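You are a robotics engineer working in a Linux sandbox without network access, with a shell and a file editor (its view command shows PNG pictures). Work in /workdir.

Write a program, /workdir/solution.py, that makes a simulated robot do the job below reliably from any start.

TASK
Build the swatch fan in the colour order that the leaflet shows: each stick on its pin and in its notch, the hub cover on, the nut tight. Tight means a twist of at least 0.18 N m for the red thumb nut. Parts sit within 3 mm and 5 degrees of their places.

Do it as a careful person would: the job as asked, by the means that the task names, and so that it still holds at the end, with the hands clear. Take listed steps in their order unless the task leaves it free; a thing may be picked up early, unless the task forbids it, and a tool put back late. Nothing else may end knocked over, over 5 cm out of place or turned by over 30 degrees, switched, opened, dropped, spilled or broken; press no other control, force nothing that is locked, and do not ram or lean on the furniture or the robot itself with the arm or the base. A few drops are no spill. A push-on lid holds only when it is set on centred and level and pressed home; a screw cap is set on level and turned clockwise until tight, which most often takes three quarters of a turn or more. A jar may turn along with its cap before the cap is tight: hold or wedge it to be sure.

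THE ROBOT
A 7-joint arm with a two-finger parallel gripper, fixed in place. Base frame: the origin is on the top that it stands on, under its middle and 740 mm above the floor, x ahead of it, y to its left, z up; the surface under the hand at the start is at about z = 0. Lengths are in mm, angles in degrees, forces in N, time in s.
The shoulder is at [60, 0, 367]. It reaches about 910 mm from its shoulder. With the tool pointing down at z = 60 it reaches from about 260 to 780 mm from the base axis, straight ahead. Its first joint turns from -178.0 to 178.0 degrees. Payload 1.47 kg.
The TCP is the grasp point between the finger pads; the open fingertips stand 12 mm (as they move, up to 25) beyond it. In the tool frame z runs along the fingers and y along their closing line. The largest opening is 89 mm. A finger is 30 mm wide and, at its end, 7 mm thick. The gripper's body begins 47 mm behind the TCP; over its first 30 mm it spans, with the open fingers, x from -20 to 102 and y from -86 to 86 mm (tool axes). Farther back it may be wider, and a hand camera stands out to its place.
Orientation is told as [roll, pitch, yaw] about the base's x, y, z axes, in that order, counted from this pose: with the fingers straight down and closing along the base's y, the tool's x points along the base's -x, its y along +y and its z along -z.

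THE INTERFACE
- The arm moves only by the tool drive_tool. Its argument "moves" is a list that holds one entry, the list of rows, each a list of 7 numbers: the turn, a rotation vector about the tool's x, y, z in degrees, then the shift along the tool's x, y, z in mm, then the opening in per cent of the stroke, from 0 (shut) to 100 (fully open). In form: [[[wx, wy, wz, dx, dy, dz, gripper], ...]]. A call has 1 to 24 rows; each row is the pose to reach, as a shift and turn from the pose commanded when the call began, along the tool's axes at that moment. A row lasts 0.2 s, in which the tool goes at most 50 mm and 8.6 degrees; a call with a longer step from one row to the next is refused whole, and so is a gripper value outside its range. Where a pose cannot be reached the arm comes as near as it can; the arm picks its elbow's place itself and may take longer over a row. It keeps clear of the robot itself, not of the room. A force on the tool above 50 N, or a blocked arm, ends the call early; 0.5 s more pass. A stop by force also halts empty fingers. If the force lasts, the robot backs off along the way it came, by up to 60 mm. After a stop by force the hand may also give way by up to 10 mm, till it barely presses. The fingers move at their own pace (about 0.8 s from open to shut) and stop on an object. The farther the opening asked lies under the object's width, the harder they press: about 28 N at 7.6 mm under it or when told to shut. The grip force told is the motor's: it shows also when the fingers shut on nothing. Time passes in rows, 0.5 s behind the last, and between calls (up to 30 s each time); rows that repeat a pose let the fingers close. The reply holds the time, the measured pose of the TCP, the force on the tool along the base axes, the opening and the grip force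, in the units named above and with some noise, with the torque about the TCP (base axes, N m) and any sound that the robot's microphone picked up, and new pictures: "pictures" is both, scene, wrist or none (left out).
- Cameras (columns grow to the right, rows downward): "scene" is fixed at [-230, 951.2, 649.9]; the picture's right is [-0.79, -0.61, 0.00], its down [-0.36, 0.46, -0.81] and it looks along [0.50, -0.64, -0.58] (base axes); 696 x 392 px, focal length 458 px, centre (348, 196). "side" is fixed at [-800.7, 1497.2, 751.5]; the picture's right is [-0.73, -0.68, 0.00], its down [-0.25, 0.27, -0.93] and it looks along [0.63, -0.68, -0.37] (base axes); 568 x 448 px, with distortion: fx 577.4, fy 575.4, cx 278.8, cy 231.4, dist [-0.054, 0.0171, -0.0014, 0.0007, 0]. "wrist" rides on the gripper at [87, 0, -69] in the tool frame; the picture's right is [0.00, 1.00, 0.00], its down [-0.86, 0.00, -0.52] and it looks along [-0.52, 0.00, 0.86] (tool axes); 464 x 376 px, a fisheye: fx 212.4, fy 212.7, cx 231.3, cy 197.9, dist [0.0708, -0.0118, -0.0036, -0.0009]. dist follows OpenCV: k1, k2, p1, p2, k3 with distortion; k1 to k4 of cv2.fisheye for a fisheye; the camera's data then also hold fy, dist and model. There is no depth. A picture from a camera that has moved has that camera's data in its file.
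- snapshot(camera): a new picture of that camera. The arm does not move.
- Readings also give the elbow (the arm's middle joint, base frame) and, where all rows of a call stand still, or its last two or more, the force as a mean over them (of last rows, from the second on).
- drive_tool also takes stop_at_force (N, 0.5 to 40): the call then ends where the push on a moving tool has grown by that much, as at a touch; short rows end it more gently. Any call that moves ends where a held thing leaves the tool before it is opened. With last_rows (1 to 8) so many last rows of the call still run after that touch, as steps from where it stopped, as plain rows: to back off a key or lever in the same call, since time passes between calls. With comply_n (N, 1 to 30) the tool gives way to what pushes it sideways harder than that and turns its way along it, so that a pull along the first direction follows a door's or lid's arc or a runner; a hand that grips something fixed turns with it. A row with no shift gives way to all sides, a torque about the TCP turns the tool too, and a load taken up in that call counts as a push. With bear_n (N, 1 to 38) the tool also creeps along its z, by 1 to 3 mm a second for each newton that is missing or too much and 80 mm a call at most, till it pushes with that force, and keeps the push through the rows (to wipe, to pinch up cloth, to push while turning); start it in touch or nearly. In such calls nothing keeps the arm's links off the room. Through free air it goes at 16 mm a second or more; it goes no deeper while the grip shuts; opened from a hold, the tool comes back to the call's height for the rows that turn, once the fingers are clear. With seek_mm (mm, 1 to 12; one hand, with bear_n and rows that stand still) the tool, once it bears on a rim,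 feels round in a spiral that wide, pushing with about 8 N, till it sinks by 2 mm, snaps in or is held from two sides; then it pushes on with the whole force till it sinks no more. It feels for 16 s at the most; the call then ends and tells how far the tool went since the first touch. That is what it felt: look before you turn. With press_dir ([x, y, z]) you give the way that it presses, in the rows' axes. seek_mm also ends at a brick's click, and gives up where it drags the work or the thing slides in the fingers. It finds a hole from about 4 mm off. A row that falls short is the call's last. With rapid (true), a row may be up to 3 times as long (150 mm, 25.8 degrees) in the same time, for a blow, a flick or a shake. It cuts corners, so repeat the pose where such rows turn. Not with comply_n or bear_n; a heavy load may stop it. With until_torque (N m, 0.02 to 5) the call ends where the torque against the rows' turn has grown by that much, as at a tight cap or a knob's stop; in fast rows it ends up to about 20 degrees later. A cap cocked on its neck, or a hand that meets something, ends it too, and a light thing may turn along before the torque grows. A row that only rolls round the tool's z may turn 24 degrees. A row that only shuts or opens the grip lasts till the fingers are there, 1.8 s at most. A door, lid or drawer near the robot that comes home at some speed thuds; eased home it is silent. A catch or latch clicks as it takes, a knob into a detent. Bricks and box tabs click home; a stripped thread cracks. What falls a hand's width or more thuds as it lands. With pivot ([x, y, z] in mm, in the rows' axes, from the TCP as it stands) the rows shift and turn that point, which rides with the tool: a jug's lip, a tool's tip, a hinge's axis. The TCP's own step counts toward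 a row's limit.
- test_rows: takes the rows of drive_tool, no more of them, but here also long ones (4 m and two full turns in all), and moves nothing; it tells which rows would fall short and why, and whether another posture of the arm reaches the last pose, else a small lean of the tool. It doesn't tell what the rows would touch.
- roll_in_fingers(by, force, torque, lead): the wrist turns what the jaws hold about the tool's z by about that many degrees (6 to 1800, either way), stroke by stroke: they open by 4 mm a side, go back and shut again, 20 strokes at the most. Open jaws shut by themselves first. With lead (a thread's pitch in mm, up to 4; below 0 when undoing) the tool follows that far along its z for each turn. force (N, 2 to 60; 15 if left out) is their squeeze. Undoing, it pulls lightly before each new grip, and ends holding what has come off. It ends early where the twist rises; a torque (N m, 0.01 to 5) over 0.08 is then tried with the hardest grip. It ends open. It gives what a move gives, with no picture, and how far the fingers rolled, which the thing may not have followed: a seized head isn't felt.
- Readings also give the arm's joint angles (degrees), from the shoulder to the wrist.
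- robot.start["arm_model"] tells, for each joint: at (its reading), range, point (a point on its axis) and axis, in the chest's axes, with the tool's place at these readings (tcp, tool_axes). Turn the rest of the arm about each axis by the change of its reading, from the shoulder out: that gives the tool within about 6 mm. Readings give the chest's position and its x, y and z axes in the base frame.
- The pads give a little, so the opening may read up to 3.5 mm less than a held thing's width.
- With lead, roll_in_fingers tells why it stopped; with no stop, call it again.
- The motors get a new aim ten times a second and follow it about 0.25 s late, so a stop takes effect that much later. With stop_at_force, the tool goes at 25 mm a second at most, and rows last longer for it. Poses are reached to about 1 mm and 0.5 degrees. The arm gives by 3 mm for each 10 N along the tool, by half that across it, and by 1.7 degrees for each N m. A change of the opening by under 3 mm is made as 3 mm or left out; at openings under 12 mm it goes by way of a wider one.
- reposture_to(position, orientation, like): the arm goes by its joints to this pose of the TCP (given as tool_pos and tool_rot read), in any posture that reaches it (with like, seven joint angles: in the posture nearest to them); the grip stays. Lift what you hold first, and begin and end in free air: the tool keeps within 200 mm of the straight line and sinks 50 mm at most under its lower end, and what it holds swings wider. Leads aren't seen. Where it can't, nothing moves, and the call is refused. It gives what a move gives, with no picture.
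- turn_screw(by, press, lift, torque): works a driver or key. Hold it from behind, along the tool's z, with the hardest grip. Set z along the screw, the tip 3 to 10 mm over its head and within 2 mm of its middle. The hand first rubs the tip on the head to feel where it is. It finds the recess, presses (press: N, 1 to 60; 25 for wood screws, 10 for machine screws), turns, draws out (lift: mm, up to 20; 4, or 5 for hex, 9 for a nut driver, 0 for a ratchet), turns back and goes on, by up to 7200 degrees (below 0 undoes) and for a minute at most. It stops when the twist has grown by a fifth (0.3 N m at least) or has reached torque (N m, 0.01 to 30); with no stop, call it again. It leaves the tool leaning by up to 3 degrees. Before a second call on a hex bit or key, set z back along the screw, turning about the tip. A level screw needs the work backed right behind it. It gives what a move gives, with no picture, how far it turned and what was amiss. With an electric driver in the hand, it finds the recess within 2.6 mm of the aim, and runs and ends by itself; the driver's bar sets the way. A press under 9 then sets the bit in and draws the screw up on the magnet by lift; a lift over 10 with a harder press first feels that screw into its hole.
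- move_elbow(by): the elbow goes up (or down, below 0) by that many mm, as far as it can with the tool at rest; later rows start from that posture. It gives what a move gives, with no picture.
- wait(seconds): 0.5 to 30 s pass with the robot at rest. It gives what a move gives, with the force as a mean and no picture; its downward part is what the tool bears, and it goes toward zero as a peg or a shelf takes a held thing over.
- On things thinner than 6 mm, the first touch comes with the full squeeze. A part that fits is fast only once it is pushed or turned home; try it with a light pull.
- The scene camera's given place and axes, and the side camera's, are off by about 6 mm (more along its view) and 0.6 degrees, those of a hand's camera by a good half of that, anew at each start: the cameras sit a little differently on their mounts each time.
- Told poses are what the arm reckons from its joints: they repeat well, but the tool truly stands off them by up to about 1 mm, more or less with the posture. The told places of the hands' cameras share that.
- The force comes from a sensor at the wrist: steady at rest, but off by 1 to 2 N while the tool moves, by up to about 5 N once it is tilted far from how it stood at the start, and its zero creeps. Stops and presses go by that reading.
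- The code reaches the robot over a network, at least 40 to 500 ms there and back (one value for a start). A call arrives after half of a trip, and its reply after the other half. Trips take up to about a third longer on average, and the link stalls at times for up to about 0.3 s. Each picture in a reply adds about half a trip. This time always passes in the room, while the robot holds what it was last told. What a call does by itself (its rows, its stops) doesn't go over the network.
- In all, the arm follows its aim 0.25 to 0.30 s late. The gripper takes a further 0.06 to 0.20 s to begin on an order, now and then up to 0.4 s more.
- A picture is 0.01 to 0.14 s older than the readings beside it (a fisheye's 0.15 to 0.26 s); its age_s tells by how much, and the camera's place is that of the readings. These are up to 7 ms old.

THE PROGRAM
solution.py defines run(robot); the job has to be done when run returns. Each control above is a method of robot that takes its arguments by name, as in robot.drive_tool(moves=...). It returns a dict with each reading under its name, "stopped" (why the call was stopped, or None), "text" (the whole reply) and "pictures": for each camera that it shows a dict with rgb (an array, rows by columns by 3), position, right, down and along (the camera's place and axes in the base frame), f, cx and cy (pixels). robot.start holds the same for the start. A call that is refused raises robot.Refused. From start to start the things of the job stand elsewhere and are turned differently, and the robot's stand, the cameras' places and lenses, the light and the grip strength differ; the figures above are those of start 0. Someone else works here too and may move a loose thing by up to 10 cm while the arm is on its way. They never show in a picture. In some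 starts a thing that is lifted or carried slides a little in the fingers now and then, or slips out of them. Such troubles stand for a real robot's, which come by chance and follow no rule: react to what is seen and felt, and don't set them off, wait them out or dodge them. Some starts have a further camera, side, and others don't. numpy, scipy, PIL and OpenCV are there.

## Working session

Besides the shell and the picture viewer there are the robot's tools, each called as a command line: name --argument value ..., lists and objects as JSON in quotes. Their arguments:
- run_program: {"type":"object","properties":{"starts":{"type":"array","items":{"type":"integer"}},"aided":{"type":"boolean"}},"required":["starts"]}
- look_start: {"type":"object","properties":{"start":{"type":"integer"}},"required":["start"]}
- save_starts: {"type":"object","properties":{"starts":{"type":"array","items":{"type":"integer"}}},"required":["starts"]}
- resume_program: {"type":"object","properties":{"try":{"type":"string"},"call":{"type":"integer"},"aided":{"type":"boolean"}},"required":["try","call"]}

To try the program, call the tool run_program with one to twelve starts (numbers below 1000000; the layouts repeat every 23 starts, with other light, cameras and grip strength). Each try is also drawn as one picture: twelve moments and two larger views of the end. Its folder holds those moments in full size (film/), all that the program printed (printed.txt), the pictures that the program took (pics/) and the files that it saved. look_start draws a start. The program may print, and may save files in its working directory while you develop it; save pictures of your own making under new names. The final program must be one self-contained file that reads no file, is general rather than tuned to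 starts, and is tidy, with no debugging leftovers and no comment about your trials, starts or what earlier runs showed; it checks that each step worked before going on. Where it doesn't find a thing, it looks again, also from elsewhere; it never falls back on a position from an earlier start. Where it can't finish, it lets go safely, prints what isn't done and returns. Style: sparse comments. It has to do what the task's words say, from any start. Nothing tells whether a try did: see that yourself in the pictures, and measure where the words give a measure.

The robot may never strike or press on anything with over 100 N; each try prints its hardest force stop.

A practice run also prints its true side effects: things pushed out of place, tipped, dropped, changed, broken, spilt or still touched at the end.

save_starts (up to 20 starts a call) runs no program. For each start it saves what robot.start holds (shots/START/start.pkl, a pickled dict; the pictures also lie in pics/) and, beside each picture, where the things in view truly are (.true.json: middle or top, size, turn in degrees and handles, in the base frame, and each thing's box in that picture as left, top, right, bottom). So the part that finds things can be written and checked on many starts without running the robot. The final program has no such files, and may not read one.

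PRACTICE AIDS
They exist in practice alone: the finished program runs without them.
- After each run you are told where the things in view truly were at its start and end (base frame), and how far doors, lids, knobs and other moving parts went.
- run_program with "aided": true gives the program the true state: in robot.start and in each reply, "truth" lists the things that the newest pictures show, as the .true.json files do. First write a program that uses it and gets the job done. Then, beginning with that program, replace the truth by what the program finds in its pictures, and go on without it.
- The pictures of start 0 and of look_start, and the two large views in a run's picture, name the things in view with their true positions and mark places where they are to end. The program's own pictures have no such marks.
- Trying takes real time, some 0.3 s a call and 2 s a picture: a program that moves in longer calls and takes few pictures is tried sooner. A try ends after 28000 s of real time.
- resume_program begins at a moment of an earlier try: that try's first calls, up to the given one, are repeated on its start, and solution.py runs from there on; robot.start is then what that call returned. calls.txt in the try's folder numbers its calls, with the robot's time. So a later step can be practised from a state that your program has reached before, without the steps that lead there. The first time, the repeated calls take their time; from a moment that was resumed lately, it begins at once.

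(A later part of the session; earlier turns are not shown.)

```bash
cd /workdir; cat src/e_job.py
```

```text
# ---------------------------------------------------------------- the parts

class Part:
    """A loose thing: how it looks, how it is held, and where it was last seen."""
    place = home = seat = colour = None
    on_side, balks = False, 0
    play, nudges = (3.0, 0.7, 2.5, 1.5, 4.0, 0.7), ()

    def has_colour(self, view, place, leeway=0.0):
        return True

    def fit(self, views, place, spread, nudges):
        """Its edges laid on the pictures; a poor fit is tried again from these shifts of the pose."""
        best = self.edges.fit(views, place, spread, self.hold)
        for nudge in nudges:
            if best.share < 0.88:
                fit = self.edges.fit(views, place @ pose(nudge), spread, self.hold)
                best = fit if fit.share > best.share + 0.05 else best
        return best

    def spot(self, view, near, span):
        """Its pose, if the picture shows it beyond doubt."""
        best = Fit(None, 0.65, None)
        if self.place is not None:
            fit = self.fit([view], self.place, self.spread, self.nudges)
            best = fit if fit.share > 0.8 and self.has_colour(view, fit.place, 0.04) else best
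        for z in self.levels:
            hits = self.pattern.search(view, z, near, span) if best.share < 0.88 else ()
            hits = [place for score, place in hits if score > self.least_score and apart(place, view.pose)[0] < 370]
            for place in [place for place in hits if self.has_colour(view, place)][:3]:
                fit = self.fit([view], place, self.spread, self.nudges)
                best = fit if fit.share > best.share + 0.03 and self.has_colour(view, fit.place) else best
        return best.place

    def sits(self, view, seat):
        """Whether the picture shows it in this seat; None if it doesn't tell."""
        fit = self.edges.fit([view], seat, self.spread, self.hold)
        off = inv(seat) @ fit.place
        return None if fit.share < 0.6 else norm(off[:2, 3]) < 2.5 and abs(off[2, 3]) < 2.6 and tilt_of(off) < 3.5


class Stick(Part):
    edges, bodies = stick_outline(), staticmethod(stick_bodies)
    hold, tips, width, release = np.array([43.0, 0, 2]), -5.5, 11.0, 17.0
    levels, least_score, spread = (RAIL_TOP, 2.0, HUB_TOP + 2), 0.62, (3, 3, 3, 1.5, 3, 3)
    nudges = box((-4, 4, -8, 8), (0,), (0,))

    def __init__(self, colour):
        self.name, self.colour, self.pattern = f"{colour} stick", colour, stick_pattern(colour)

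    def has_colour(self, view, place, leeway=0.0):
        gaps = nail_gaps(view, place)
        return gaps[list(COLOURS).index(self.colour)] <= min(0.12, gaps.min()) + leeway

    def sits(self, view, seat):
        """As it rests in its notch, the eye stands high or aside when the pin is not in it."""
        fit = self.edges.fit([view], seat, (1.5, 1.0, 0.4, 0.5, 2.0, 3.0), (113 - PIN_CIRCLE) * X)
        off = inv(seat) @ fit.place
        return None if fit.share < 0.7 else norm(off[:2, 3]) < 1.9 and abs(off[2, 3]) < 1.6 and tilt_of(off) < 3


class Cover(Part):
    name, pattern, edges, bodies = "hub cover", cover_pattern(), cover_outline(), staticmethod(cover_bodies)
    hold, tips, width, release = 10 * Z, 5.5, 2 * BOSS_RADIUS, 40.0
    levels, least_score, spread = (TRAY_FLOOR, HUB_TOP + STICK_THICK), 0.4, (4, 4, 4, 2, 2, 0)
    seat = pose((HUB_TOP + STICK_THICK) * Z)

    def has_colour(self, view, place, leeway=0.0):
        seen, shown = view.sample(apply(place, disc(COVER_RADIUS, 3)))
        return shown.any() and np.median(redness(seen[shown] - view.white)) < leeway


class Nut(Part):
    name, pattern, edges, bodies = "thumb nut", nut_pattern(), nut_outline(), staticmethod(nut_bodies)
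    hold, tips, width, release = 8 * Z, 3.0, 2 * NUT_RADIUS, 35.0
    levels, least_score, spread = (TRAY_FLOOR, BASE_TOP, STUD_TOP - LEAD_IN), 0.55, (3, 3, 4, 1, 1, 0)
    seat = pose((STUD_TOP - LEAD_IN) * Z)

    def spot(self, view, near, span):
        place = super().spot(view, near, span)
        self.on_side = place is None
        for score, rough in self.pattern.search(view, 2 * TRAY_FLOOR, near, span)[:2] if self.on_side else ():
            if place is None and score > self.least_score and apart(rough, view.pose)[0] < 300:
                place = nut_on_side(view, rough[:3, 3])
        return place

    def sits(self, view, seat):
        height = nut_height(view, at_height(seat, 0))
        return None if height is None else height < seat[2, 3] + 2.6


def likeliest(hits, alike):
    """The places of these (score, place) hits, those that most others bear out first, none twice."""
    support = [sum(score for score, other in hits if alike(place, other)) for _, place in hits]
    ranked = []
    for i in np.lexsort(([-score for score, _ in hits], np.negative(support))):
        if not any(alike(hits[i][1], other) for _, other in ranked):
            ranked.append((support[i], hits[i][1]))
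    return ranked


def same_place(a, b):
    return norm((a - b)[:2, 3]) < 45 and abs(wrap(yaw_of(a) - yaw_of(b))) < 15


def same_rack(a, b):
    along, across, _ = abs((inv(a) @ b)[:3, 3])
    return along < 25 and across < 150 and abs(wrap(yaw_of(a) - yaw_of(b))) < 12


# ---------------------------------------------------------------- the job

class Job:
    def __init__(self, robot):
        self.robot, self.arm = robot, Arm(robot)
        self.azimuth, self.radius = self.arm.chain.azimuth, self.arm.chain.radius
        self.cover, self.nut = Cover(), Nut()
        self.parts = [*map(Stick, COLOURS), self.cover, self.nut]
        self.stand, self.trays = None, []
        self.in_hand = self.held = None
        self.seated, self.failures = [], collections.Counter()
        self.inspected = self.tight = False
        self.views = [self.arm.view(p) if name == "wrist" else View(p) for name, p in robot.start["pictures"].items()]

    # ---- looking

    def look_from(self, at, height, yaw):
        self.arm.travel(hand_at((at[0], at[1], height), yaw))
        return self.arm.look()

    def built(self, stand):
        return [body for part in self.seated for body in part.bodies(stand @ part.seat)]

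    def without_print(self, view):
        return view if self.arm.leaflet is None else view.without(leaflet_bodies(self.arm.leaflet))

    def loose_things(self, view):
        """The view without what could be taken for a loose part."""
        return self.without_print(view).without(self.built(self.stand))

    def glance_round(self):
        """New pictures from the fixed cameras."""
        for name in self.robot.start["pictures"]:
            if name != "wrist":
                self.views.append(View(self.robot.snapshot(camera=name)["pictures"][name]))

    def far_and_wide(self, pattern, look_at):
        """Find a big thing from high up: where the pictures hint at it, then all round."""
        arm, tried = self.arm, []
        facing = self.azimuth(arm.tool[:3, 3])
        for azimuth in sorted(range(-120, 101, 44), key=lambda azimuth: abs(azimuth - facing)):
            hits = [(score - 0.5, place) for view in self.views[-10:]
                    for score, place in pattern.search(view)[:2] if score > 0.55]
            for _, place in likeliest(hits, same_place)[:2]:
                if self.radius(place[:3, 3]) < 780 and not any(same_place(place, old) for old in tried):
                    tried.append(place)
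                    found = look_at(place)
                    if found is not None:
                        return found
            self.glance_round()
            self.views.append(self.look_from(arm.chain.foot + 380 * heading(azimuth), HIGH, azimuth + 25))
        return None

    def spot_stand(self, view, near, span=160):
        """The stand's pose in this picture, or None."""
        spread = (3, 3, 1.5, 0.2, 0.2, 2) if self.stand is not None else (5, 5, 8, 0.6, 0.6, 3)

        def fit_at(place):
            return STAND_EDGES.fit([view.without(self.built(place))], level((*place[:2, 3], 0), yaw_of(place)), spread)

        fits = [fit_at(near)]
        if fits[0].share < 0.7:
            for _, place in stand_pattern(self.seated).search(self.without_print(view), 0, near[:3, 3], span)[:4]:
                fits += [fit_at(place @ level(0 * Z, turn)) for turn in (0, 18, -18)]
        for fit in sorted(fits, key=lambda fit: -fit.share)[:2] + fits[:1]:
            fit = fit_at(fit.place)
            if fit.share > (0.55 if self.stand is None or max(apart(fit.place, near)) < 5 else 0.7):
                return fit.place
        return None

    def find_stand(self):
        def look_at(place):
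            at = place[:3, 3]
            self.views.append(self.look_from(at, HIGH if self.stand is None else MIDWAY, self.azimuth(at) + 300))
            return self.spot_stand(self.views[-1], place, 250)

        stand = None if self.stand is None else look_at(self.stand)
        stand = self.far_and_wide(stand_pattern(self.seated), look_at) if stand is None else stand
        if stand is None:
            raise Trouble("the stand was not found")
        return stand

    def read_leaflet(self):
        """The colour order, once two pictures agree on it."""
        arm, readings = self.arm, []

        def look_at(leaflet, spot):
            try:
                arm.travel(leaflet @ hand_at(spot, 90))
            except Trouble:
                return None
            view = arm.look()
            for score, place in LEAFLET.search(view, 0, apply(leaflet, LEAFLET.eye), 150)[:1]:
                if score > 0.8:
                    arm.leaflet = place
                    readings.append(read_order(view, place))
                    return place
            return None

        if self.far_and_wide(LEAFLET, lambda place: look_at(place, (110, 20, HIGH))) is None:
            raise Trouble("the leaflet was not found")
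        for spot in ((134, 10, 200), (134, 15, 160), (95, 10, 180), (170, 10, 180), (134, 40, 240), (134, -20, 130)):
            look_at(arm.leaflet, spot)
            if readings[-1] and readings.count(readings[-1]) > 1:
                return readings[-1]
        raise Trouble("the leaflet could not be read")

    def calibrate(self, stand, shots):
        """Measure the stand and how the hand's camera sits, from pictures taken at these heights and turns."""
        arm = self.arm
        for _ in range(3):
            at = stand[:3, 3]
            views = [self.look_from(at, height, self.azimuth(at) + turn) for height, turn in shots]
            places = [place for place in (self.spot_stand(view, stand) for view in views) if place is not None]
            stand = places[-1] if places else self.find_stand()
            fit = STAND_EDGES.fit(views, level((*stand[:2, 3], 0), yaw_of(stand)), (10, 10, 0.7, 0.15, 0.15, 5),
                                  reaches=(12, 9, 6, 4, 3, 2, 2), mount=(4, 4, 7, 0.5, 0.5, 0.5))
            if len(places) >= len(views) - 1 and all(apart(p, stand)[0] < 25 for p in places) and fit.share > 0.65:
                arm.mount, self.stand = arm.mount @ fit.shift, fit.place
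                self.views += views
                for view in self.views:
                    view.pose = view.told @ arm.mount if view.fisheye else view.told
                return
        raise Trouble("the stand could not be measured")

    def take_stock(self, view, parts):
        for part in parts:
            if part.place is None:
                part.place = part.spot(self.loose_things(view), apply(view.pose, 170 * Z), 300)

    def hunches(self, parts):
        """Where several pictures hint at these parts."""
        sticks, others = [], []
        for part, view in itertools.product(parts, [self.loose_things(view) for view in self.views[-10:]]):
            for score, place in part.pattern.search(view, part.levels[0], count=8)[:2]:
                if score > 0.68 and part.has_colour(view, place) and apart(place, self.stand)[0] < 560:
                    (sticks if part.colour else others).append((score, place))
        ranked = likeliest(sticks, same_rack)[:4] + likeliest(others, same_place)[:4]
        return [place for support, place in sorted(ranked, key=lambda hunch: -hunch[0])
                if support > 1.3 and self.radius(place[:3, 3]) < 850]

    def search_at(self, at, yaw, parts):
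        try:
            self.views.append(self.look_from(at, MIDWAY, yaw))
        except Trouble:
            return
        self.take_stock(self.views[-1], parts)

    def search(self, parts, last=None):
        """Look for these parts: where last seen, by hunch, then over all the places where work goes on."""
        def missing():
            return [part for part in parts if part.place is None]

        for sweep in range(2):
            if last is not None:
                self.search_at(last[:3, 3], self.azimuth(last[:3, 3]) + 180 - 140 * sweep, missing())
            for place in self.hunches(missing()):
                if missing():
                    self.search_at(apply(place, 70 * X), yaw_of(place) + 180 * sweep, missing())
            hub = self.stand[:3, 3]
            spots = [hub] + [m[:3, 3] for m in self.trays] + [(m[:3, 3] + hub) / 2 for m in self.trays]
            for at in spots + list(apply(self.stand, ring(170, 0, 4))):
                if missing():
                    self.search_at(at, self.azimuth(at) + 180 - 140 * sweep, missing())
            if not missing():
                return
            self.glance_round()
        raise Trouble("not found: " + ", ".join(part.name for part in missing()))

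    def survey(self):
        """Find everything, and give the sticks their seats in the leaflet's order."""
        self.arm.rise(HIGH)
        self.calibrate(self.find_stand(), [(HIGH, 300), (HIGH, 180), (HIGH, 60)])
        order = self.read_leaflet()
        sticks = self.parts[:-2] = sorted(self.parts[:-2], key=lambda stick: order.index(stick.colour))
        for k, stick in enumerate(sticks):
            stick.seat = slot(k)
        self.calibrate(self.stand, [(130, 60), (130, 180), (130, 300), (260, 300), (260, 120)])
        self.search(sticks)
        for stick in sticks:
            rack = [other.place for other in sticks if same_rack(stick.place, other.place)]
            middle = np.mean([place[:3, 3] for place in rack], 0)
            if len(rack) == 5 and norm(middle - stick.place[:3, 3]) < 10:
                self.trays.append(level((*middle[:2], 0), yaw_of(stick.place)) @ pose(13 * X))
        for view in self.views[:-6:-1]:
            self.take_stock(view, [self.cover, self.nut])

    # ---- picking

    def obstacles(self):
        """Points on what stands low on the table and could be in the fingers' way."""
        points = [apply(self.stand, np.vstack([arc(125, 0, 80, 0, 180), line((-125, -56, 0), (125, -56, 0), 50)]))]
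        for tray in self.trays:
            points.append(apply(tray, np.vstack([frame(TRAY_LONG - 4, TRAY_WIDE - 4, 0, 60), line((-4, -82, 0), (-4, 82, 0), 40)])))
        return np.vstack(points)

    def grip_pose(self, part, yaw, shift):
        """The tool's pose for taking the part, leaning no more than it must; None if there is none."""
< truncated lines 309-362 >
...  raise Trouble(f"the {part.name} did not stay where it was seen")

    def topple(self, nut, grip):
        """Nudge the nut that lies on its side over onto its face, with a corner of the shut fingertips."""
        arm, at = self.arm, at_height(nut.place, 2 * NUT_RADIUS - 3.5)[:3, 3]
        way = max((nut.place[:3, 0], -nut.place[:3, 0]), key=lambda way: norm(self.obstacles() - at - 20 * way, axis=1).min())
        corners = apply(grip, box((-15, 15), (-7, 7), (fingertip(0),)))
        start = pose(at - 13 * way - corners[(corners @ way).argmax()]) @ grip
        arm.grip(0)
        arm.go(lifted(start, 20))
        if arm.move(start, pace=3, stop_at_force=3):
            arm.move(pose(26 * way) @ start, pace=3, stop_at_force=3)
        nut.place = pose(20 * way) @ nut.place

    def pick(self, part):
        arm = self.arm
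        attempt, part.balks = part.balks, part.balks + 1
        first, grip = self.close_in(part, attempt)
        if part.on_side:
            self.topple(part, grip)
            raise Trouble(f"the {part.name} lies on its side")
        roomy = part.colour and part.place[2, 3] < HUB_TOP - 3 and not attempt
        arm.opening = part.release + (8 if roomy else 0)
        arm.go(lifted(grip, 24))
        sight = apply(inv(part.place), first.pose[:3, 3]) - part.hold
        fit = part.fit([first, arm.look()], part.place, part.spread, np.outer((-6, 6, -12, 12), sight / sight[2]))
        if fit.share < 0.62:
            raise Trouble(f"the {part.name} is not where it was")
        was, part.place = (level(apply(m, part.hold), yaw_of(m) if part.colour else 0) for m in (part.place, fit.place))
        grip, part.place = part.place @ inv(was) @ grip, fit.place
        if not arm.move(grip, pace=2.5, stop_at_force=3):
            arm.move(lifted(arm.tool, 1.2))
            if arm.tool[2, 3] - grip[2, 3] > (8 if part.colour else 4):
                raise Trouble(f"the fingers met something beside the {part.name}")
        arm.grip(0)
        if abs(arm.width - part.width + 0.5) > 3.5:
            raise Trouble(f"the fingers missed the {part.name}")
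        if not part.colour:
            part.place = part.place @ level(0 * Z, yaw_of(grip @ DOWN) - yaw_of(part.place))
        part.home = part.place if part.home is None else part.home
        self.in_hand, self.held = part, inv(arm.tool) @ part.place
        self.held[1, 3] -= apply(self.held, part.hold)[1]
        arm.load, part.balks = part.bodies(self.held), 0
        arm.rise(max(CARRY, arm.tool[2, 3] + 40))
        if part.colour and abs(apply(self.held, part.hold)[0]) > 14:
            self.put_back(part)
            raise Trouble(f"the {part.name} is held too far from its middle")

    # ---- carrying and placing

    def holding(self, part):
        return self.held is not None and abs(self.arm.width - part.width + 0.5) < 4.5 and self.arm.opening == 0

    def size_up(self, part):
        """Measure the held part and the stand in one picture. Gives how far either had shifted."""
        arm, view = self.arm, self.arm.look()
        if not self.holding(part):
            raise Trouble(f"the {part.name} has left the fingers")
        was = arm.tool @ self.held
        fit = part.fit([view], was, part.play, box((0, -4, 4, -8, 8, -13, 13), (0,), (0, -5))[1:])
        now = fit.place if fit.share > 0.55 else was
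        self.held = inv(arm.tool) @ now
        stand = self.spot_stand(view.without(part.bodies(now)), self.stand)
        if stand is None:
            return np.inf
        shifted, self.stand = max(apart(now, was)[0], *apart(stand, self.stand)), stand
        return shifted

    def aim(self, seat):
        """The tool's pose that brings the held part level onto this seat of the stand."""
        return self.stand @ seat @ inv(self.held)

    def bring_over(self, part, seat, gap):
        """Carry the held part to just above its seat, and make sure of both there."""
        arm = self.arm
        for attempt in range(4):
            over = self.aim(seat)
            over[:3, 3] = self.stand[:3, 3] + max(CARRY + 60 * attempt, over[2, 3] + gap + 15) * Z
            arm.travel(over)
            if self.size_up(part) < 25:
                for _ in range(3):
                    arm.go(lifted(self.aim(seat), gap))
                    shifted = self.size_up(part)
                    if shifted < 3:
                        return
                    if shifted > 25:
                        break
                arm.rise(CARRY)
        raise Trouble("the stand is not to be seen")

    def lower(self, place, start, force=3):
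        """Feel the held part down to this pose from `start` above it. Gives the height at which it stopped."""
        arm, goal = self.arm, place @ inv(self.held)
        arm.go(lifted(goal, start))
        arm.move(lifted(goal, -3), pace=1.6, stop_at_force=force)
        return arm.tool[2, 3] - goal[2, 3]

    def coax(self, height, width):
        """Push on the held part that stopped this high, then circle it till it finds its way. Gives its new height."""
        arm = self.arm
        for rows, options in ((6, {}), (2, {"seek_mm": width})):
            if height > 0.7:
                before = arm.tool[2, 3]
                arm.drive([np.zeros(6)] * rows, bear_n=4, press_dir=(-arm.tool[2, :3]).tolist(), **options)
                height -= before - arm.tool[2, 3]
        return height

    def slip_on(self, part, yaw):
        """Bring the part's hole over the stud and down it, the hand facing `yaw` if there is room. Gives the seat."""
        arm = self.arm
        for turn in (0, 45, -45, 90, -90, 135, -135, 180, 0):
            seat = level(part.seat[:3, 3], yaw + turn)
            if all(arm.is_clear(m, 20) and arm.chain.solve(m) is not None for m in (self.aim(seat), lifted(self.aim(seat), 40))):
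                break
        entered = at_height(seat, STUD_TOP - LEAD_IN)
        self.bring_over(part, entered, LEAD_IN + 7)
        height = self.lower(self.stand @ entered, LEAD_IN + 4)
        if height > LEAD_IN / 2:
            height = self.coax(height - 1.5, 4) + 1.5
            if height > LEAD_IN / 2:
                raise Trouble(f"the {part.name} missed the stud")
            self.held = inv(arm.tool) @ lifted(self.stand @ entered, height)
        return seat

    def let_go(self, part):
        arm = self.arm
        part.place, self.held = arm.tool @ self.held, None
        arm.grip(part.release)
        arm.move(arm.tool @ pose(-30 * Z), pace=10)

    def put_back(self, part):
        """Set the held part down where it was first taken from."""
        self.arm.travel(at_height(part.home @ inv(self.held), CARRY))
        self.lower(part.home, 15)
        self.let_go(part)
        self.arm.rise(CARRY)

    def put_stick(self, stick):
        """Lower the stick onto its pin. At every third attempt it is left to settle by itself."""
        self.bring_over(stick, stick.seat, 12)
        height = self.lower(self.stand @ stick.seat, 8)
        height = self.coax(height, 2.5) if height < 5 else height
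        if height > 2.5 and self.failures[stick] % 3 < 2:
            raise Trouble(f"the {stick.name} would not go down")

    def put_cover(self):
        seat = self.slip_on(self.cover, -90)
        self.lower(self.stand @ seat, 8, force=5)

    def put_nut(self):
        self.slip_on(self.nut, self.azimuth(self.stand[:3, 3]) + 180 - yaw_of(self.stand))

    def install(self, part):
        if self.held is None:
            self.pick(part)
        if part.colour:
            self.put_stick(part)
        elif part is self.cover:
            self.put_cover()
        else:
            self.put_nut()
        self.inspected = self.inspected and part is self.nut
        self.let_go(part)
        if not self.confirm(part):
            raise Trouble(f"the {part.name} is not in its seat")
        self.seated.append(part)
        self.arm.rise(CARRY)

    # ---- the nut

    def take_nut(self):
        self.arm.grip(0)
        if abs(self.arm.width - self.nut.width) > 3:
            raise Trouble("the fingers missed the nut")

    def twist_holds(self):
        """Turn the nut in small steps, reading the twist at rest. True if it stands what counts as tight."""
        arm, twists = self.arm, [0.0]
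        if arm.joints[6] > 0:
            arm.drive([np.r_[turn * Z, 0, 0, 0] for turn in np.linspace(-12, -60, 5)])
        self.take_nut()
        while len(twists) < 22 and min(twists[-2:]) < TWIST:
            arm.drive([np.r_[(2 if twists[-1] < TWIST else 0) * Z, 0, 0, 0]] * 3)
            twists.append(arm.reply["moment"][2])
        arm.grip(self.nut.release)
        return sorted(twists)[-2] > TIGHT + 0.02

    def tighten(self):
        """Run the nut down its thread with an upright hand and pull it tight."""
        arm, nut = self.arm, self.nut
        yaw = self.azimuth(self.stand[:3, 3]) + 270
        arm.opening = nut.release
        arm.travel(hand_at(apply(self.stand, CARRY * Z), yaw))
        for _ in range(2):
            if not self.find_in(self.arm.look(), nut):
                raise Trouble("the stand is not to be seen")
            arm.go(hand_at(apply(self.stand, (STUD_TOP + 42) * Z), yaw))
        if not arm.move(hand_at(apply(self.stand, (BOSS_TOP + 7 + fingertip(nut.width)) * Z), yaw), pace=3, stop_at_force=3):
            raise Trouble("the fingers met something beside the nut")
        self.take_nut()
        for _ in range(6):
            arm.note(self.robot.roll_in_fingers(by=1080, lead=PITCH / 2, torque=TWIST))
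            arm.opening = arm.width
            if arm.reply["stopped"] and self.twist_holds():
                break
        else:
            raise Trouble("the nut does not take the thread")
        arm.move(lifted(arm.tool, 30), pace=10)
        nut.seat = pose(BOSS_TOP * Z)
        try:
            self.tight = self.confirm(nut)
        finally:
            nut.seat = Nut.seat
        if not self.tight:
            raise Trouble("the nut has stuck above the cover")

    # ---- checking

    def find_in(self, view, part=None):
        """Take the stand's pose from this picture, in which the part may be on its seat."""
        stand = self.spot_stand(view.without(part.bodies(self.stand @ part.seat) if part else []), self.stand)
        self.stand = self.stand if stand is None else stand
        return stand is not None

    def sits(self, part, view):
        others = [other for other in self.seated if other is not part and part.colour]
        view = view.without([body for other in others for body in other.bodies(self.stand @ other.seat)])
        return part.sits(view, self.stand @ part.seat)

    def seen_seated(self, part):
        """Look at the part's seat from close by, and from other sides till a picture tells."""
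        for turn in (0, 70, -70):
            seat = self.stand @ part.seat
            yaw = turn + (yaw_of(seat) if part.colour else self.azimuth(seat[:3, 3]) + 150)
            at = apply(seat, part.hold)
            view = self.look_from(at + (20 if part.colour else 0) * heading(yaw), at[2] + 55, yaw)
            verdict = self.sits(part, view) if self.find_in(view, part) else None
            if verdict is not None:
                return verdict
        return False

    def confirm(self, part):
        """Whether the part that was just let go is in its seat."""
        view = self.arm.look()
        return self.find_in(view, part) and self.sits(part, view) or self.seen_seated(part)

    def inspect(self):
        """Look over what lies on top of the stand, and strike off what has left its seat."""
        view = self.look_from(apply(self.stand, 8 * Y), CARRY + 30, yaw_of(self.stand) - 90)
        if not self.find_in(view):
            self.stand = self.find_stand()
        on_top = self.seated[-1:] if self.cover in self.seated else self.seated
        for part in [part for part in on_top if not self.sits(part, view)]:
            if not self.seen_seated(part):
                self.seated.remove(part)
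                part.place = self.stand @ part.seat

    # ---- the whole

    def next_part(self):
        return next((part for part in self.parts if part not in self.seated), None)

    def step(self, part):
        if part is None:
            self.tighten()
        elif part is self.cover and not self.inspected:
            if part.home is not None:
                self.pick(part)
                self.put_back(part)
            self.inspect()
            self.inspected = self.next_part() is part
        else:
            self.install(part)

    def recover(self, part):
        """Get clear after a step that failed. The part is kept if it is still held well."""
        arm, failures = self.arm, self.failures[part]
        if self.held is not None:
            arm.grip(0)
            if not self.holding(part):
                below = arm.tool @ self.held
                part.place, self.held = level((*below[:2, 3], part.levels[0]), yaw_of(below)), None
                self.inspected = self.inspected and part is self.nut
        if self.held is None and arm.opening < part.release:
            arm.grip(part.release)
        arm.rise(CARRY)
        if self.held is not None and (failures % 3 == 2 or part is self.cover and not self.inspected):
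            self.put_back(part)
        if self.held is None and (part is self.nut or part.colour and failures % 3 == 2):
            self.inspect()

    def build(self):
        try:
            self.survey()
        except (Trouble, self.robot.Refused):
            self.survey()
        while self.next_part() or not self.tight:
            part = self.next_part()
            try:
                self.step(part)
            except (Trouble, self.robot.Refused):
                self.failures[part or self.nut] += 1
                if self.failures[part or self.nut] > 11:
                    raise
                with contextlib.suppress(Trouble, self.robot.Refused):
                    self.recover(part or self.nut)

    def leave(self):
        """Set down what is still held and take the hand away."""
        if self.held is not None:
            try:
                self.put_back(self.in_hand)
            except (Trouble, self.robot.Refused):
                self.arm.move(at_height(self.arm.tool, 20), pace=5, stop_at_force=3)
                self.let_go(self.in_hand)
        self.arm.rise(MIDWAY + 60)

    def not_done(self):
        missing = [f"the {part.name} is not in place" for part in self.parts if part not in self.seated]
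        return missing + ([] if self.tight else ["the nut is not tight"])


def run(robot):
    job = Job(robot)
    try:
        job.build()
        print("The fan is built and the nut is tight.")
    except (Trouble, robot.Refused) as trouble:
        print(f"Stopped because {trouble}. Not done: {'; '.join(job.not_done())}.")
    with contextlib.suppress(Trouble, robot.Refused):
        job.leave()
```

```bash
cd /workdir; sed -n 300,368p src/e_job.py; cat src/a_geom.py
```

```text
    def obstacles(self):
        """Points on what stands low on the table and could be in the fingers' way."""
        points = [apply(self.stand, np.vstack([arc(125, 0, 80, 0, 180), line((-125, -56, 0), (125, -56, 0), 50)]))]
        for tray in self.trays:
            points.append(apply(tray, np.vstack([frame(TRAY_LONG - 4, TRAY_WIDE - 4, 0, 60), line((-4, -82, 0), (-4, 82, 0), 40)])))
        return np.vstack(points)

    def grip_pose(self, part, yaw, shift):
        """The tool's pose for taking the part, leaning no more than it must; None if there is none."""
        arm, hold = self.arm, apply(part.place, part.hold)
        tip, half, yaw = fingertip(part.width), part.width / 2 + 7, yaw_of(part.place) if part.colour else yaw
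        upright = hand_at(hold + shift * heading(yaw) + (part.tips - part.hold[2] + tip) * Z, yaw)
        for grip in arm.chain.leans(upright, hold, None if part.colour else heading(yaw)):
            dip = apply(upright, tip * Z)[2] - apply(grip, box((-15, 15), (-half, half), (tip,)))[:, 2].min()
            grip = lifted(grip, max(0, dip - 1.5))
            poses = grip, lifted(grip, 25)
            if all(arm.is_clear(m, 20, part.release) for m in poses) and all(arm.chain.solve(m) is not None for m in poses):
                return grip
        return None

    def grips(self, part):
        """Ways to take the part, as (yaw, shift along the fingers' width), the best first."""
        if part.colour:
            return [(yaw_of(part.place), shift) for shift in (0, 0, 18, -18, -30, 32)]
        at, ways = part.place[:3, 3], []
        for turn in range(-180, 180, 15):
            yaw = self.azimuth(at) + turn + (20 if self.radius(at) > 480 else 180)
            merits = []
            for shift in (0, -4, 4, -8, 8):
                x, y, _ = abs(apply(inv(level(at, yaw) @ pose(shift * X)), self.obstacles())).T
                room = np.maximum(x - 15, y - part.release / 2 - 7).min()
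                merits.append((30 * min(room, 3.5) - 3 * abs(shift) - abs(turn) / 6, yaw, shift))
            ways.append(max(merits))
        usable = []
        for merit, yaw, shift in sorted(ways, reverse=True):
            grip = self.grip_pose(part, yaw, shift) if len(usable) < 6 else None
            if grip is not None:
                usable.append((merit - tilt_of(grip @ DOWN), yaw, shift))
        if not usable:
            raise Trouble(f"the {part.name} is out of reach")
        return [(yaw, shift) for _, yaw, shift in sorted(usable, reverse=True)]

    def close_in(self, part, attempt):
        """Bring the camera over the part and see it there. Gives the picture and the pose to grip it in."""
        for _ in range(4):
            if part.place is None:
                self.search([part])
            was, ways = part.place, self.grips(part)
            yaw, shift = ways[attempt % len(ways)]
            hold = apply(was, part.hold)
            over = hold + 57 * heading(yaw)
            if self.radius(over) > 240 and self.arm.is_clear(hand_at(over + 25 * Z, yaw), opening=part.release):
                view = self.look_from(over, max(OVER, hold[2] + 65), yaw)
            else:
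                view = self.look_from(hold, CARRY + 20, yaw)
            part.place = part.spot(self.loose_things(view), apply(was, part.pattern.eye), 150)
            if part.place is None:
                self.search([part], was)
            elif norm((part.place - was)[:2, 3]) < 12 and (not part.colour or abs(wrap(yaw_of(part.place) - yaw)) < 10):
                grip = self.grip_pose(part, yaw, shift)
                if grip is not None:
                    return view, grip
        raise Trouble(f"the {part.name} did not stay where it was seen")

    def topple(self, nut, grip):
        """Nudge the nut that lies on its side over onto its face, with a corner of the shut fingertips."""
        arm, at = self.arm, at_height(nut.place, 2 * NUT_RADIUS - 3.5)[:3, 3]
        way = max((nut.place[:3, 0], -nut.place[:3, 0]), key=lambda way: norm(self.obstacles() - at - 20 * way, axis=1).min())
        corners = apply(grip, box((-15, 15), (-7, 7), (fingertip(0),)))
"""Build the swatch fan: read the leaflet, set the ten sticks, then the cover and the nut.

Lengths are in mm and angles in degrees. A pose is a 4 x 4 matrix.
"""
import collections
import contextlib
import copy
import itertools

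import cv2
import numpy as np
from scipy.ndimage import gaussian_filter1d, maximum_filter
from scipy.optimize import linear_sum_assignment
from scipy.spatial.transform import Rotation

inv, norm = np.linalg.inv, np.linalg.norm
X, Y, Z = np.eye(3)

BASE_TOP, HUB_TOP, EAR_TOP, STUD_TOP = 12.0, 22.0, 29.5, 54.0
HUB_RADIUS, PIN_CIRCLE, NOTCH_IN, NOTCH_OUT = 52.0, 44.0, 108.0, 118.0
SLOTS = 171.0 - 18.0 * np.arange(10)
STICK_THICK, STICK_HALF, RAIL_TOP, TRAY_FLOOR = 4.0, 5.35, 14.0, 4.0
NAIL_X = [85.0, 88.0, 92.0, 100.0, 106.0, 111.0, 116.0, 121.0]
NAIL_HALF = [6.0, 8.3, 9.0, 9.1, 8.6, 7.0, 4.0, 0.0]
TRAY_LONG, TRAY_WIDE, TRAY_RIM = 130.0, 100.0, 17.0
COVER_RADIUS, COVER_HEIGHT, BOSS_RADIUS = 50.0, 16.0, 14.0
BOSS_TOP = HUB_TOP + STICK_THICK + COVER_HEIGHT
NUT_RADIUS, NUT_HEIGHT, LEAD_IN, PITCH = 12.7, 14.0, 6.0, 1.0
TIGHT, TWIST = 0.18, 0.26
LEAFLET_LEAN, LEAFLET_TOP = 30.0, 265.0
HIGH, MIDWAY, CARRY, OVER = 320.0, 170.0, 108.0, 92.0
MM_PER_CENT = 0.888
PLATE, POST = np.array([(-138.0, -142.0, -50.0), (138.0, 216.0, 100.0)]), (-95.0, 165.0)
EASY_POSTURES = np.array([(-180, -35, -35, 30, -70, -180, -180), (180, 180, 35, 168, 70, 180, 180)])

BURNT = 245
WHITE, WOOD, WINE, BRASS = (225, 223, 220), (205, 175, 135), (115, 50, 48), (175, 140, 60)
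COLOURS = {
    "red": (193, 46, 52), "orange": (225, 133, 58), "yellow": (220, 198, 57),
    "green": (84, 169, 81), "teal": (43, 183, 190), "blue": (67, 93, 189),
    "purple": (128, 66, 170), "pink": (232, 146, 186), "brown": (119, 77, 58),
    "black": (50, 50, 49),
}


class Trouble(Exception):
    """A step did not work out."""


# ---------------------------------------------------------------- geometry

def wrap(angle):
    return (angle + 180.0) % 360.0 - 180.0


def heading(angle):
    a = np.radians(angle)
    return np.stack([np.cos(a), np.sin(a), 0 * a], -1)


def bearing(v):
    return float(np.degrees(np.arctan2(v[1], v[0])))


def pose(at=(0, 0, 0), turn=(0, 0, 0)):
    """The pose with its origin at `at`, turned by the rotation vector `turn`."""
    m = np.eye(4)
    m[:3, :3] = cv2.Rodrigues(np.radians(np.asarray(turn, float)))[0]
    m[:3, 3] = at
    return m


def level(at, yaw):
    return pose(at, yaw * Z)


def lifted(place, height):
    return pose(height * Z) @ place


def at_height(place, z):
    return lifted(place, z - place[2, 3])


def apply(m, points):
    return np.asarray(points, float) @ m[:3, :3].T + m[:3, 3]


def turn_of(m):
    return Rotation.from_matrix(m[:3, :3]).as_rotvec(degrees=True)


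def yaw_of(m):
    return bearing(m[:3, 0])


def tilt_of(m):
    return float(np.degrees(np.arccos(np.clip(m[2, 2], -1, 1))))


def apart(a, b):
    return norm(a[:3, 3] - b[:3, 3]), norm(turn_of(inv(a) @ b))


def box(xs, ys, zs):
    return np.array(list(itertools.product(xs, ys, zs)), float)


def ring(radius, z=0.0, count=24):
    return radius * heading(np.arange(count) * 360.0 / count) + z * Z


def line(a, b, count):
    return np.linspace(a, b, count + 1, dtype=float)


def frame(long, wide, z, count):
    corners = [(long, wide, z), (-long, wide, z), (-long, -wide, z), (long, -wide, z)]
    return np.vstack([line(corners[i - 1], corners[i], count)[1:] for i in range(4)])


DOWN = pose(turn=180 * Y)


def hand_at(at, yaw):
    """The tool pointing down, its camera looking toward `yaw`."""
    return level(at, yaw) @ DOWN


def tool_pose(reply):
    m = pose(reply["tool_pos"])
    m[:3, :3] = Rotation.from_euler("xyz", reply["tool_rot"], degrees=True).as_matrix()
    return m @ DOWN


def fingertip(width):
    """How far the fingertips stand beyond the TCP at this opening."""
    return 25.4 - (width - 17.0) ** 2 / 410.0


def slot(k):
    """The place of stick k in the stand's frame."""
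    return level(PIN_CIRCLE * heading(SLOTS[k]) + HUB_TOP * Z, SLOTS[k])
```

```bash
cd /workdir; cat src/b_view.py
```

```text
# ---------------------------------------------------------------- pictures

def tone(rgb):
    """Red-green, yellow-blue and lightness; a cast or a change of exposure only shifts them."""
    rgb = np.asarray(rgb, np.float32)
    r, g, b = np.moveaxis(rgb, -1, 0)
    total = r + g + b + 40
    return np.stack([(r - g) / total, (g - b) / total, 0.25 * np.log(total)], -1)


def tints(colours, exposure):
    """The tones of these colours against white, at this exposure."""
    tones = tone(np.minimum(exposure * np.array([*colours, WHITE]), 255))
    return tones[:-1] - tones[-1]


def redness(tint):
    return tint @ [1, -1, 0]


def pick(image, uv, how=cv2.INTER_LINEAR):
    flat = np.clip(uv.reshape(-1, 2), -9, 9999).astype(np.float32)
    grid = np.pad(flat, ((0, -len(flat) % 256), (0, 0))).reshape(-1, 256, 2)
    out = cv2.remap(image, grid, None, how).reshape(grid.shape[0] * 256, -1)
    return out[:len(flat)].reshape(uv.shape[:-1] + image.shape[2:])


def camera_pose(picture):
    m = pose(picture["position"])
    axes = np.array([picture["right"], picture["down"], picture["along"]]).T
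    m[:3, :3] = Rotation.from_matrix(axes).as_matrix()
    return m


class View:
    """A picture, its camera, and the mask of the pixels that show the room."""

    def __init__(self, picture):
        self.rgb = np.asarray(picture["rgb"], np.float32)
        self.told = self.pose = camera_pose(picture)
        self.focal = np.array([picture["f"], picture.get("fy", picture["f"])])
        self.middle = np.array([picture["cx"], picture["cy"]])
        self.dist = picture.get("dist")
        self.fisheye = picture.get("model") == "fisheye"
        self.mask = np.zeros(self.rgb.shape[:2], np.uint8)
        self.mask[2:-2, 2:-2] = 1
        if self.fisheye:
            v, u = np.indices(self.mask.shape)
            self.mask[np.hypot(u - self.middle[0], v - self.middle[1]) > 226] = 0
        self.light = 255 * (self.rgb / 255) ** 2.2
        self.tones = tone(cv2.GaussianBlur(self.rgb, (0, 0), 0.7))
        lit = self.rgb.min(2) * self.mask * (self.rgb.max(2) < BURNT + 5)
        self.burnt = bool((self.rgb.min(2) > BURNT).mean() > 0.01)
        self.white = np.median(self.tones[lit >= np.percentile(lit, 96)], 0)

    def project(self, points, camera=None):
        x, y, z = np.moveaxis(apply(inv(self.pose if camera is None else camera), points), -1, 0)
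        if self.fisheye:
            r = np.maximum(np.hypot(x, y), 1e-9)
            t = np.minimum(np.arctan2(r, z), 1.5)
            scale = t * np.polyval([*self.dist[::-1], 1], t * t) / r
            u, v = x * scale, y * scale
        else:
            u, v = (np.clip(c / np.maximum(z, 1e-3), -1.5, 1.5) for c in (x, y))
            if self.dist is not None:
                k1, k2, p1, p2, k3 = self.dist
                r2 = u * u + v * v
                scale = np.polyval([k3, k2, k1, 1], r2)
                u, v = (u * scale + 2 * p1 * u * v + p2 * (r2 + 2 * u * u),
                        v * scale + 2 * p2 * u * v + p1 * (r2 + 2 * v * v))
        return np.stack([u, v], -1) * self.focal + self.middle

    def shows(self, uv):
        return pick(self.mask, uv, cv2.INTER_NEAREST) > 0

    def sample(self, points):
        uv = self.project(points)
        return pick(self.tones, uv), self.shows(uv)

    def without(self, bodies):
        """The same view with these convex bodies (each a set of points) masked."""
        view = copy.copy(self)
        view.mask = self.mask.copy()
        for body in bodies:
            hull = cv2.convexHull(np.round(self.project(body)).astype(np.int32))
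            cv2.fillConvexPoly(view.mask, hull, 0)
        return view


def hand_bodies(width):
    """What of the hand its own camera sees, in the tool frame."""
    tip, half = fingertip(width), width / 2
    bodies = [box((-20, 26), (y, y + 26), (-45, -90)) for y in range(-52, 52, 26)]
    for side in (-1, 1):
        bodies += [box((-16, 16), side * np.array([half - 0.8, half + 8.5]), (tip + 2, tip - 20)),
                   box((-17, 17), side * np.array([half - 0.8, half + 16]), (tip - 14, tip - 50)),
                   box((-19, 19), side * np.array([half + 2, half + 26]), (tip - 36, tip - 62)),
                   box((-19, 19), side * np.array([half + 2, half + 55]), (tip - 54, tip - 75))]
    return bodies


def stick_bodies(place):
    return [apply(place, box((x, x + 32), (-7, 7), (0, 4))) for x in (-8, 22, 52)] + [
        apply(place, box((82, 121), (-10.5, 10.5), (0, 5)))]


def cover_bodies(place):
    return [apply(place, np.vstack([ring(COVER_RADIUS + 2), ring(BOSS_RADIUS, COVER_HEIGHT)]))]


def nut_bodies(place, radius=NUT_RADIUS + 2):
    return [apply(place, np.vstack([ring(radius, z) for z in (0, NUT_HEIGHT)]))]


# ---------------------------------------------------------------- finding things roughly

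class Pattern:
    """A thing as coloured spots: (points, colour, weight) each.

    The first, `size` in radius, is what catches the eye against the colour of the second.
    """

    def __init__(self, spots, size, yaw_step):
        self.points = np.vstack([np.atleast_2d(p) for p, _, _ in spots])
        counts = [len(np.atleast_2d(p)) for p, _, _ in spots]
        self.tones = np.repeat([tone(c) for _, c, _ in spots], counts, 0)
        self.weights = np.repeat([w / n for (_, _, w), n in zip(spots, counts)], counts)
        self.eye = np.atleast_2d(spots[0][0]).mean(0)
        self.looks = [tints([spots[0][1], spots[1][1]], exposure) * [1, 1, 0.4] for exposure in (1.0, 1.35)]
        self.size, self.yaw_step = size, yaw_step

    def score(self, view, places, z):
        """The correlation with the picture at each place: rows of the eye's x, y and the yaw."""
        a = np.radians(places[:, 2:])
        x, y = (self.points - self.eye)[:, :2].T
        points = np.stack(np.broadcast_arrays(
            places[:, :1] + np.cos(a) * x - np.sin(a) * y,
            places[:, 1:2] + np.sin(a) * x + np.cos(a) * y, self.points[:, 2] + z), -1)
        seen, shown = view.sample(points)
        w = (shown * self.weights)[..., None]
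        total = w.sum(1, keepdims=True) + 1e-9
        seen, want = (t - (w * t).sum(1, keepdims=True) / total for t in (seen, self.tones))
        both, first, second = ((w * p * q).sum((1, 2)) for p, q in ((seen, want), (seen, seen), (want, want)))
        share = total[:, 0, 0] / self.weights.sum()
        return both / np.sqrt((first + 0.03 * second) * second + 1e-12) * np.minimum(1, share / 0.8)

    def seeds(self, view, z, near, span, count):
        step = self.size / 3
        axis = np.arange(-span, span, step)
        grid = np.stack(np.broadcast_arrays(near[0] + axis[:, None], near[1] + axis, self.eye[2] + z), -1)
        seen, shown = view.sample(grid)
        like = np.zeros(shown.shape)
        for colour, ground in self.looks[:1 + view.burnt]:
            tint, contrast = (seen - view.white) * [1, 1, 0.4] - ground, colour - ground
            share = np.clip(tint @ contrast / (contrast @ contrast), 0, 1.2)
            off = ((tint - share[..., None] * contrast) ** 2).sum(-1)
            like = np.maximum(like, shown * np.minimum(share, 1) * np.exp(-off / (0.15 * contrast @ contrast + 0.003)))
        blob = cv2.GaussianBlur(like, (0, 0), 1.7) - 0.9 * cv2.GaussianBlur(like, (0, 0), 5)
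        peaks = np.argwhere((blob == maximum_filter(blob, 5)) & (blob > 0.02))
        peaks = peaks[np.argsort(-blob[tuple(peaks.T)])[:count]]
        return grid[tuple(peaks.T)][:, :2]

    def climb(self, view, place, z):
        moves = box(*[(0, -1, 1)] * 2, (0, -1, 1) if self.yaw_step < 360 else (0,))
        step = np.array([self.size / 3, self.size / 3, self.yaw_step / 2])
        for _ in range(24):
            scores = self.score(view, place + moves * step, z)
            best = int(scores.argmax())
            place = place + moves[best] * step
            step = step if best else step / 2
            if step[0] < 0.25:
                break
        return float(scores[best]), place

    def search(self, view, z=0.0, near=(0, 0), span=900.0, count=12):
        """Likely poses with their scores, the best first."""
        yaws = np.arange(0.0, 360.0, self.yaw_step)
        nudges = np.vstack([np.zeros(3), ring(self.size / 3.5, 0, 6)])
        tries = []
        for seed in self.seeds(view, z, near, span, count):
            places = np.c_[np.tile(seed, (len(yaws), 1)), yaws][:, None] + nudges
            scores = self.score(view, places.reshape(-1, 3), z).reshape(len(yaws), -1)
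            best = scores.max(1)
            tops = np.flatnonzero(best == maximum_filter(best, 3, mode="wrap"))
            tries += [(best[i], places[i, scores[i].argmax()]) for i in tops[np.argsort(-best[tops])[:4]]]
        found = [self.climb(view, p, z) for _, p in sorted(tries, key=lambda t: -t[0])[:8]]
        return [(s, level((x, y, z), yaw) @ pose(-self.eye * [1, 1, 0]))
                for s, (x, y, yaw) in sorted(found, key=lambda t: -t[0])]


def disc(radius, z=0.0):
    return np.vstack([ring(radius * r, z, n) for r, n in ((0.35, 5), (0.8, 11))])


def stand_pattern(seated=()):
    """The stand with these parts on it."""
    covered = any(part.colour is None for part in seated)
    sticks = [part for part in seated if part.colour]
    free = np.array([a for a in SLOTS if all(abs(wrap(a - yaw_of(stick.seat))) > 1 for stick in sticks)])
    return Pattern([
        (np.vstack([disc(40, HUB_TOP), 48 * heading(np.arange(190.0, 351.0, 20.0)) + HUB_TOP * Z]), BRASS if covered else WINE, 1.0),
        (np.vstack([r * heading(np.arange(-30.0, 211.0, 12.0)) for r in (64, 94)]) + BASE_TOP * Z, WHITE, 1.5),
        (113 * heading(np.r_[free, free - 3, free + 3, SLOTS[[0, -1]] + (4.5, -4.5)]) + HUB_TOP * Z, WINE, 0.1 + 0.09 * len(free)),
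        (113 * heading(SLOTS[1:] + 9) + BASE_TOP * Z, (185, 180, 178), 0.3),
        (box((-112, 112), (-12, -28, -44), (BASE_TOP,)), WHITE, 0.4),
        (np.vstack([box(range(-110, 111, 20), (-72,), (0,)), 145 * heading(np.r_[SLOTS + 9, 0, free])]), WOOD, 0.8),
        *((apply(stick.seat, nail_points()[::3]), COLOURS[stick.colour], 0.1) for stick in sticks),
    ], 50, 6)


def nail_half(x):
    return np.interp(x, NAIL_X, NAIL_HALF)


def nail_points():
    return np.array([(x, s * nail_half(x), 4) for x in (88, 92, 96, 100, 104, 108, 112, 115)
                     for s in (-0.75, -0.4, 0.4, 0.75)])


def stick_pattern(colour):
    around = [(x, s * (nail_half(x) + 3), 3) for x in (88, 94, 100, 106, 110, 114, 118) for s in (-1, 1)]
    return Pattern([
        (nail_points(), COLOURS[colour], 1.0),
        (around + [(123, 0, 3)], (190, 183, 175), 1.0),
        (box([*range(6, 42, 5), *range(62, 82, 4)], (-3, 0, 3), (4,)), WHITE, 1.0),
        (box(range(20, 68, 6), (-9, 9), (2,)), (165, 158, 150), 0.6),
    ], 10, 6)


def cover_pattern():
    return Pattern([(np.vstack([disc(50, 3), ring(46, 3)]), BRASS, 1.2), (ring(55, 1), WHITE, 1.0)], 45, 360)


def nut_pattern():
    return Pattern([(np.vstack([ring(9.5, z, 10) for z in (4, 10, 14)]), (170, 45, 45), 1.0),
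                    (ring(22, 7), (190, 180, 170), 1.0)], 13, 360)


def on_sheet(points):
    """From right and up on the leaflet to its frame, whose origin is the middle of its lower edge."""
    points = np.asarray(points, float)
    lean = np.radians(LEAFLET_LEAN)
    return points[..., :1] * X + points[..., 1:2] * np.array([0, np.sin(lean), np.cos(lean)])


PLAN_MIDDLE, PRINT_SHADE = np.array([133.7, 49.3, 0]), 0.05


def leaflet_pattern():
    ochre, paper, grey = (160, 120, 55), (190, 180, 175), (145, 132, 125)
    lower = np.arange(-190, 191, 20)
    spots = [
        (PLAN_MIDDLE + np.vstack([ring(10, 0, 8), ring(15.5, 0, 12)]), ochre, 1.0),
        (PLAN_MIDDLE + box((-41, -26, 26, 41), (-5, -17), (0,)), grey, 0.5),
        (PLAN_MIDDLE + ring(2, 0, 4), (115, 45, 40), 0.3),
        (PLAN_MIDDLE + np.vstack([70 * heading(SLOTS[1:-1]), box(range(-50, 51, 20), (-29,), (0,))]), paper, 1.0),
        (box(range(75, 195, 8), (132, 138), (0,)), (115, 108, 105), 0.3),
        ((-2, 62, 0) + ring(12, 0, 10), ochre, 0.6),
        ((-135, 60, 0) + ring(14, 0, 10), ochre, 0.5),
        ((-123, 130, 0) + ring(6, 0, 6), (95, 35, 32), 0.3),
        ((-133.5, 187, 0) + disc(21), (75, 38, 38), 0.5),
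        (np.vstack([(u, 176, 0) + disc(16) for u in (6, 132.5)]), (130, 88, 85), 0.4),
        (np.vstack([box(lower, (16,), (0,)), box((-50, -25, 0, 25, 50), (130,), (0,)),
                    box((-66, 66), (30, 60, 100, 160, 185), (0,))]), paper, 2.0),
    ]
    return Pattern([(on_sheet(p), c, w) for p, c, w in spots], 20, 4)


LEAFLET = leaflet_pattern()


def leaflet_bodies(place):
    return [apply(place, on_sheet(box(np.linspace(u, u + 105, 3), np.linspace(0, 305, 5), (0,))))
            for u in range(-210, 210, 105)]


def colour_gaps(seen, white):
    """How far a tone lies from each of the colours, however vivid the camera is and even if white is burnt out."""
    exposures = (1.0,) if white[2] < tone([BURNT] * 3)[2] else (1.1, 1.25, 1.4, 1.55)
    known = np.array([tints(COLOURS.values(), exposure) * [gain, gain, min(gain, 1) ** 0.5]
                      for exposure in exposures for gain in (0.6, 0.7, 0.85, 1.0, 1.15, 1.3)])
    return norm((known - seen + white) * [1, 1, 0.5], axis=2).min(0)


def nail_gaps(view, stick):
    """The gaps of a stick's nail, taken where it does not gleam and against the handle next to it."""
    samples = [view.sample(apply(stick, points)) for points in (nail_points(), box(range(62, 82, 3), (-3, 0, 3), (4,)))]
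    if min(shown.mean() for _, shown in samples) < 0.4:
        return np.full(len(COLOURS), np.inf)
    nail, handle = (seen[shown] for seen, shown in samples)
    matt = nail[np.argsort(nail[:, 2])[:len(nail) // 2]]
    return colour_gaps(np.median(matt, 0), np.r_[view.white[:2], np.median(handle[:, 2])])


def read_order(view, leaflet):
    """The colours of the leaflet's view from above, left to right; None if they aren't plain."""
    gaps = []
    for angle in SLOTS:
        around = PLAN_MIDDLE + apply(level((0, 0, 0), angle), box(range(52, 60), range(-7, 8), (0,)))
        seen, shown = view.sample(apply(leaflet, on_sheet(around)))
        if shown.mean() < 0.9:
            return None
        seen = seen[np.argsort(seen[:, 2])]
        gaps.append(colour_gaps(np.median(seen[:25], 0) + PRINT_SHADE * Z, np.median(seen[-25:], 0)))
    gaps = np.array(gaps)
    rows, names = linear_sum_assignment(gaps)
    plain = gaps[rows, names].max() < 0.13 and (gaps.argmin(1) == names).sum() >= 8
    return [list(COLOURS)[i] for i in names] if plain else None


def red_overlaps(view, places):
    """How well the nut, in each of these poses, covers what is red around them."""
    around = view.mask > view.without([body for place in places for body in nut_bodies(place, 18)]).mask
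    red = around & (redness(view.tones - view.white) > 0.05)
    areas = (view.mask > view.without(nut_bodies(place, NUT_RADIUS)).mask for place in places)
    return np.array([(red & area).sum() / ((red | area).sum() + 1) for area in areas])


def nut_height(view, stand):
    """The height of the nut on the stud, or None."""
    heights = np.arange(BOSS_TOP - 3, STUD_TOP + 3, 0.5)
    overlaps = red_overlaps(view, [lifted(stand, z) for z in heights])
    return heights[overlaps.argmax()] if overlaps.max() > 0.65 else None


def nut_on_side(view, near):
    """For a nut that lies on its side about here, a level pose under it with x along its hole; else None."""
    best = np.r_[near[:2], 0]
    for step, turns in ((3, range(0, 180, 15)), (2, (-8, 0, 8)), (1, (-4, 0, 4))):
        tries = best + box((-step, 0, step), (-step, 0, step), turns)
        places = [level((x, y, TRAY_FLOOR / 2), yaw) for x, y, yaw in tries]
        overlaps = red_overlaps(view, [m @ pose((-NUT_HEIGHT / 2, 0, NUT_RADIUS), 90 * Y) for m in places])
        best = tries[overlaps.argmax()]
    return places[overlaps.argmax()] if overlaps.max() > 0.75 else None
```

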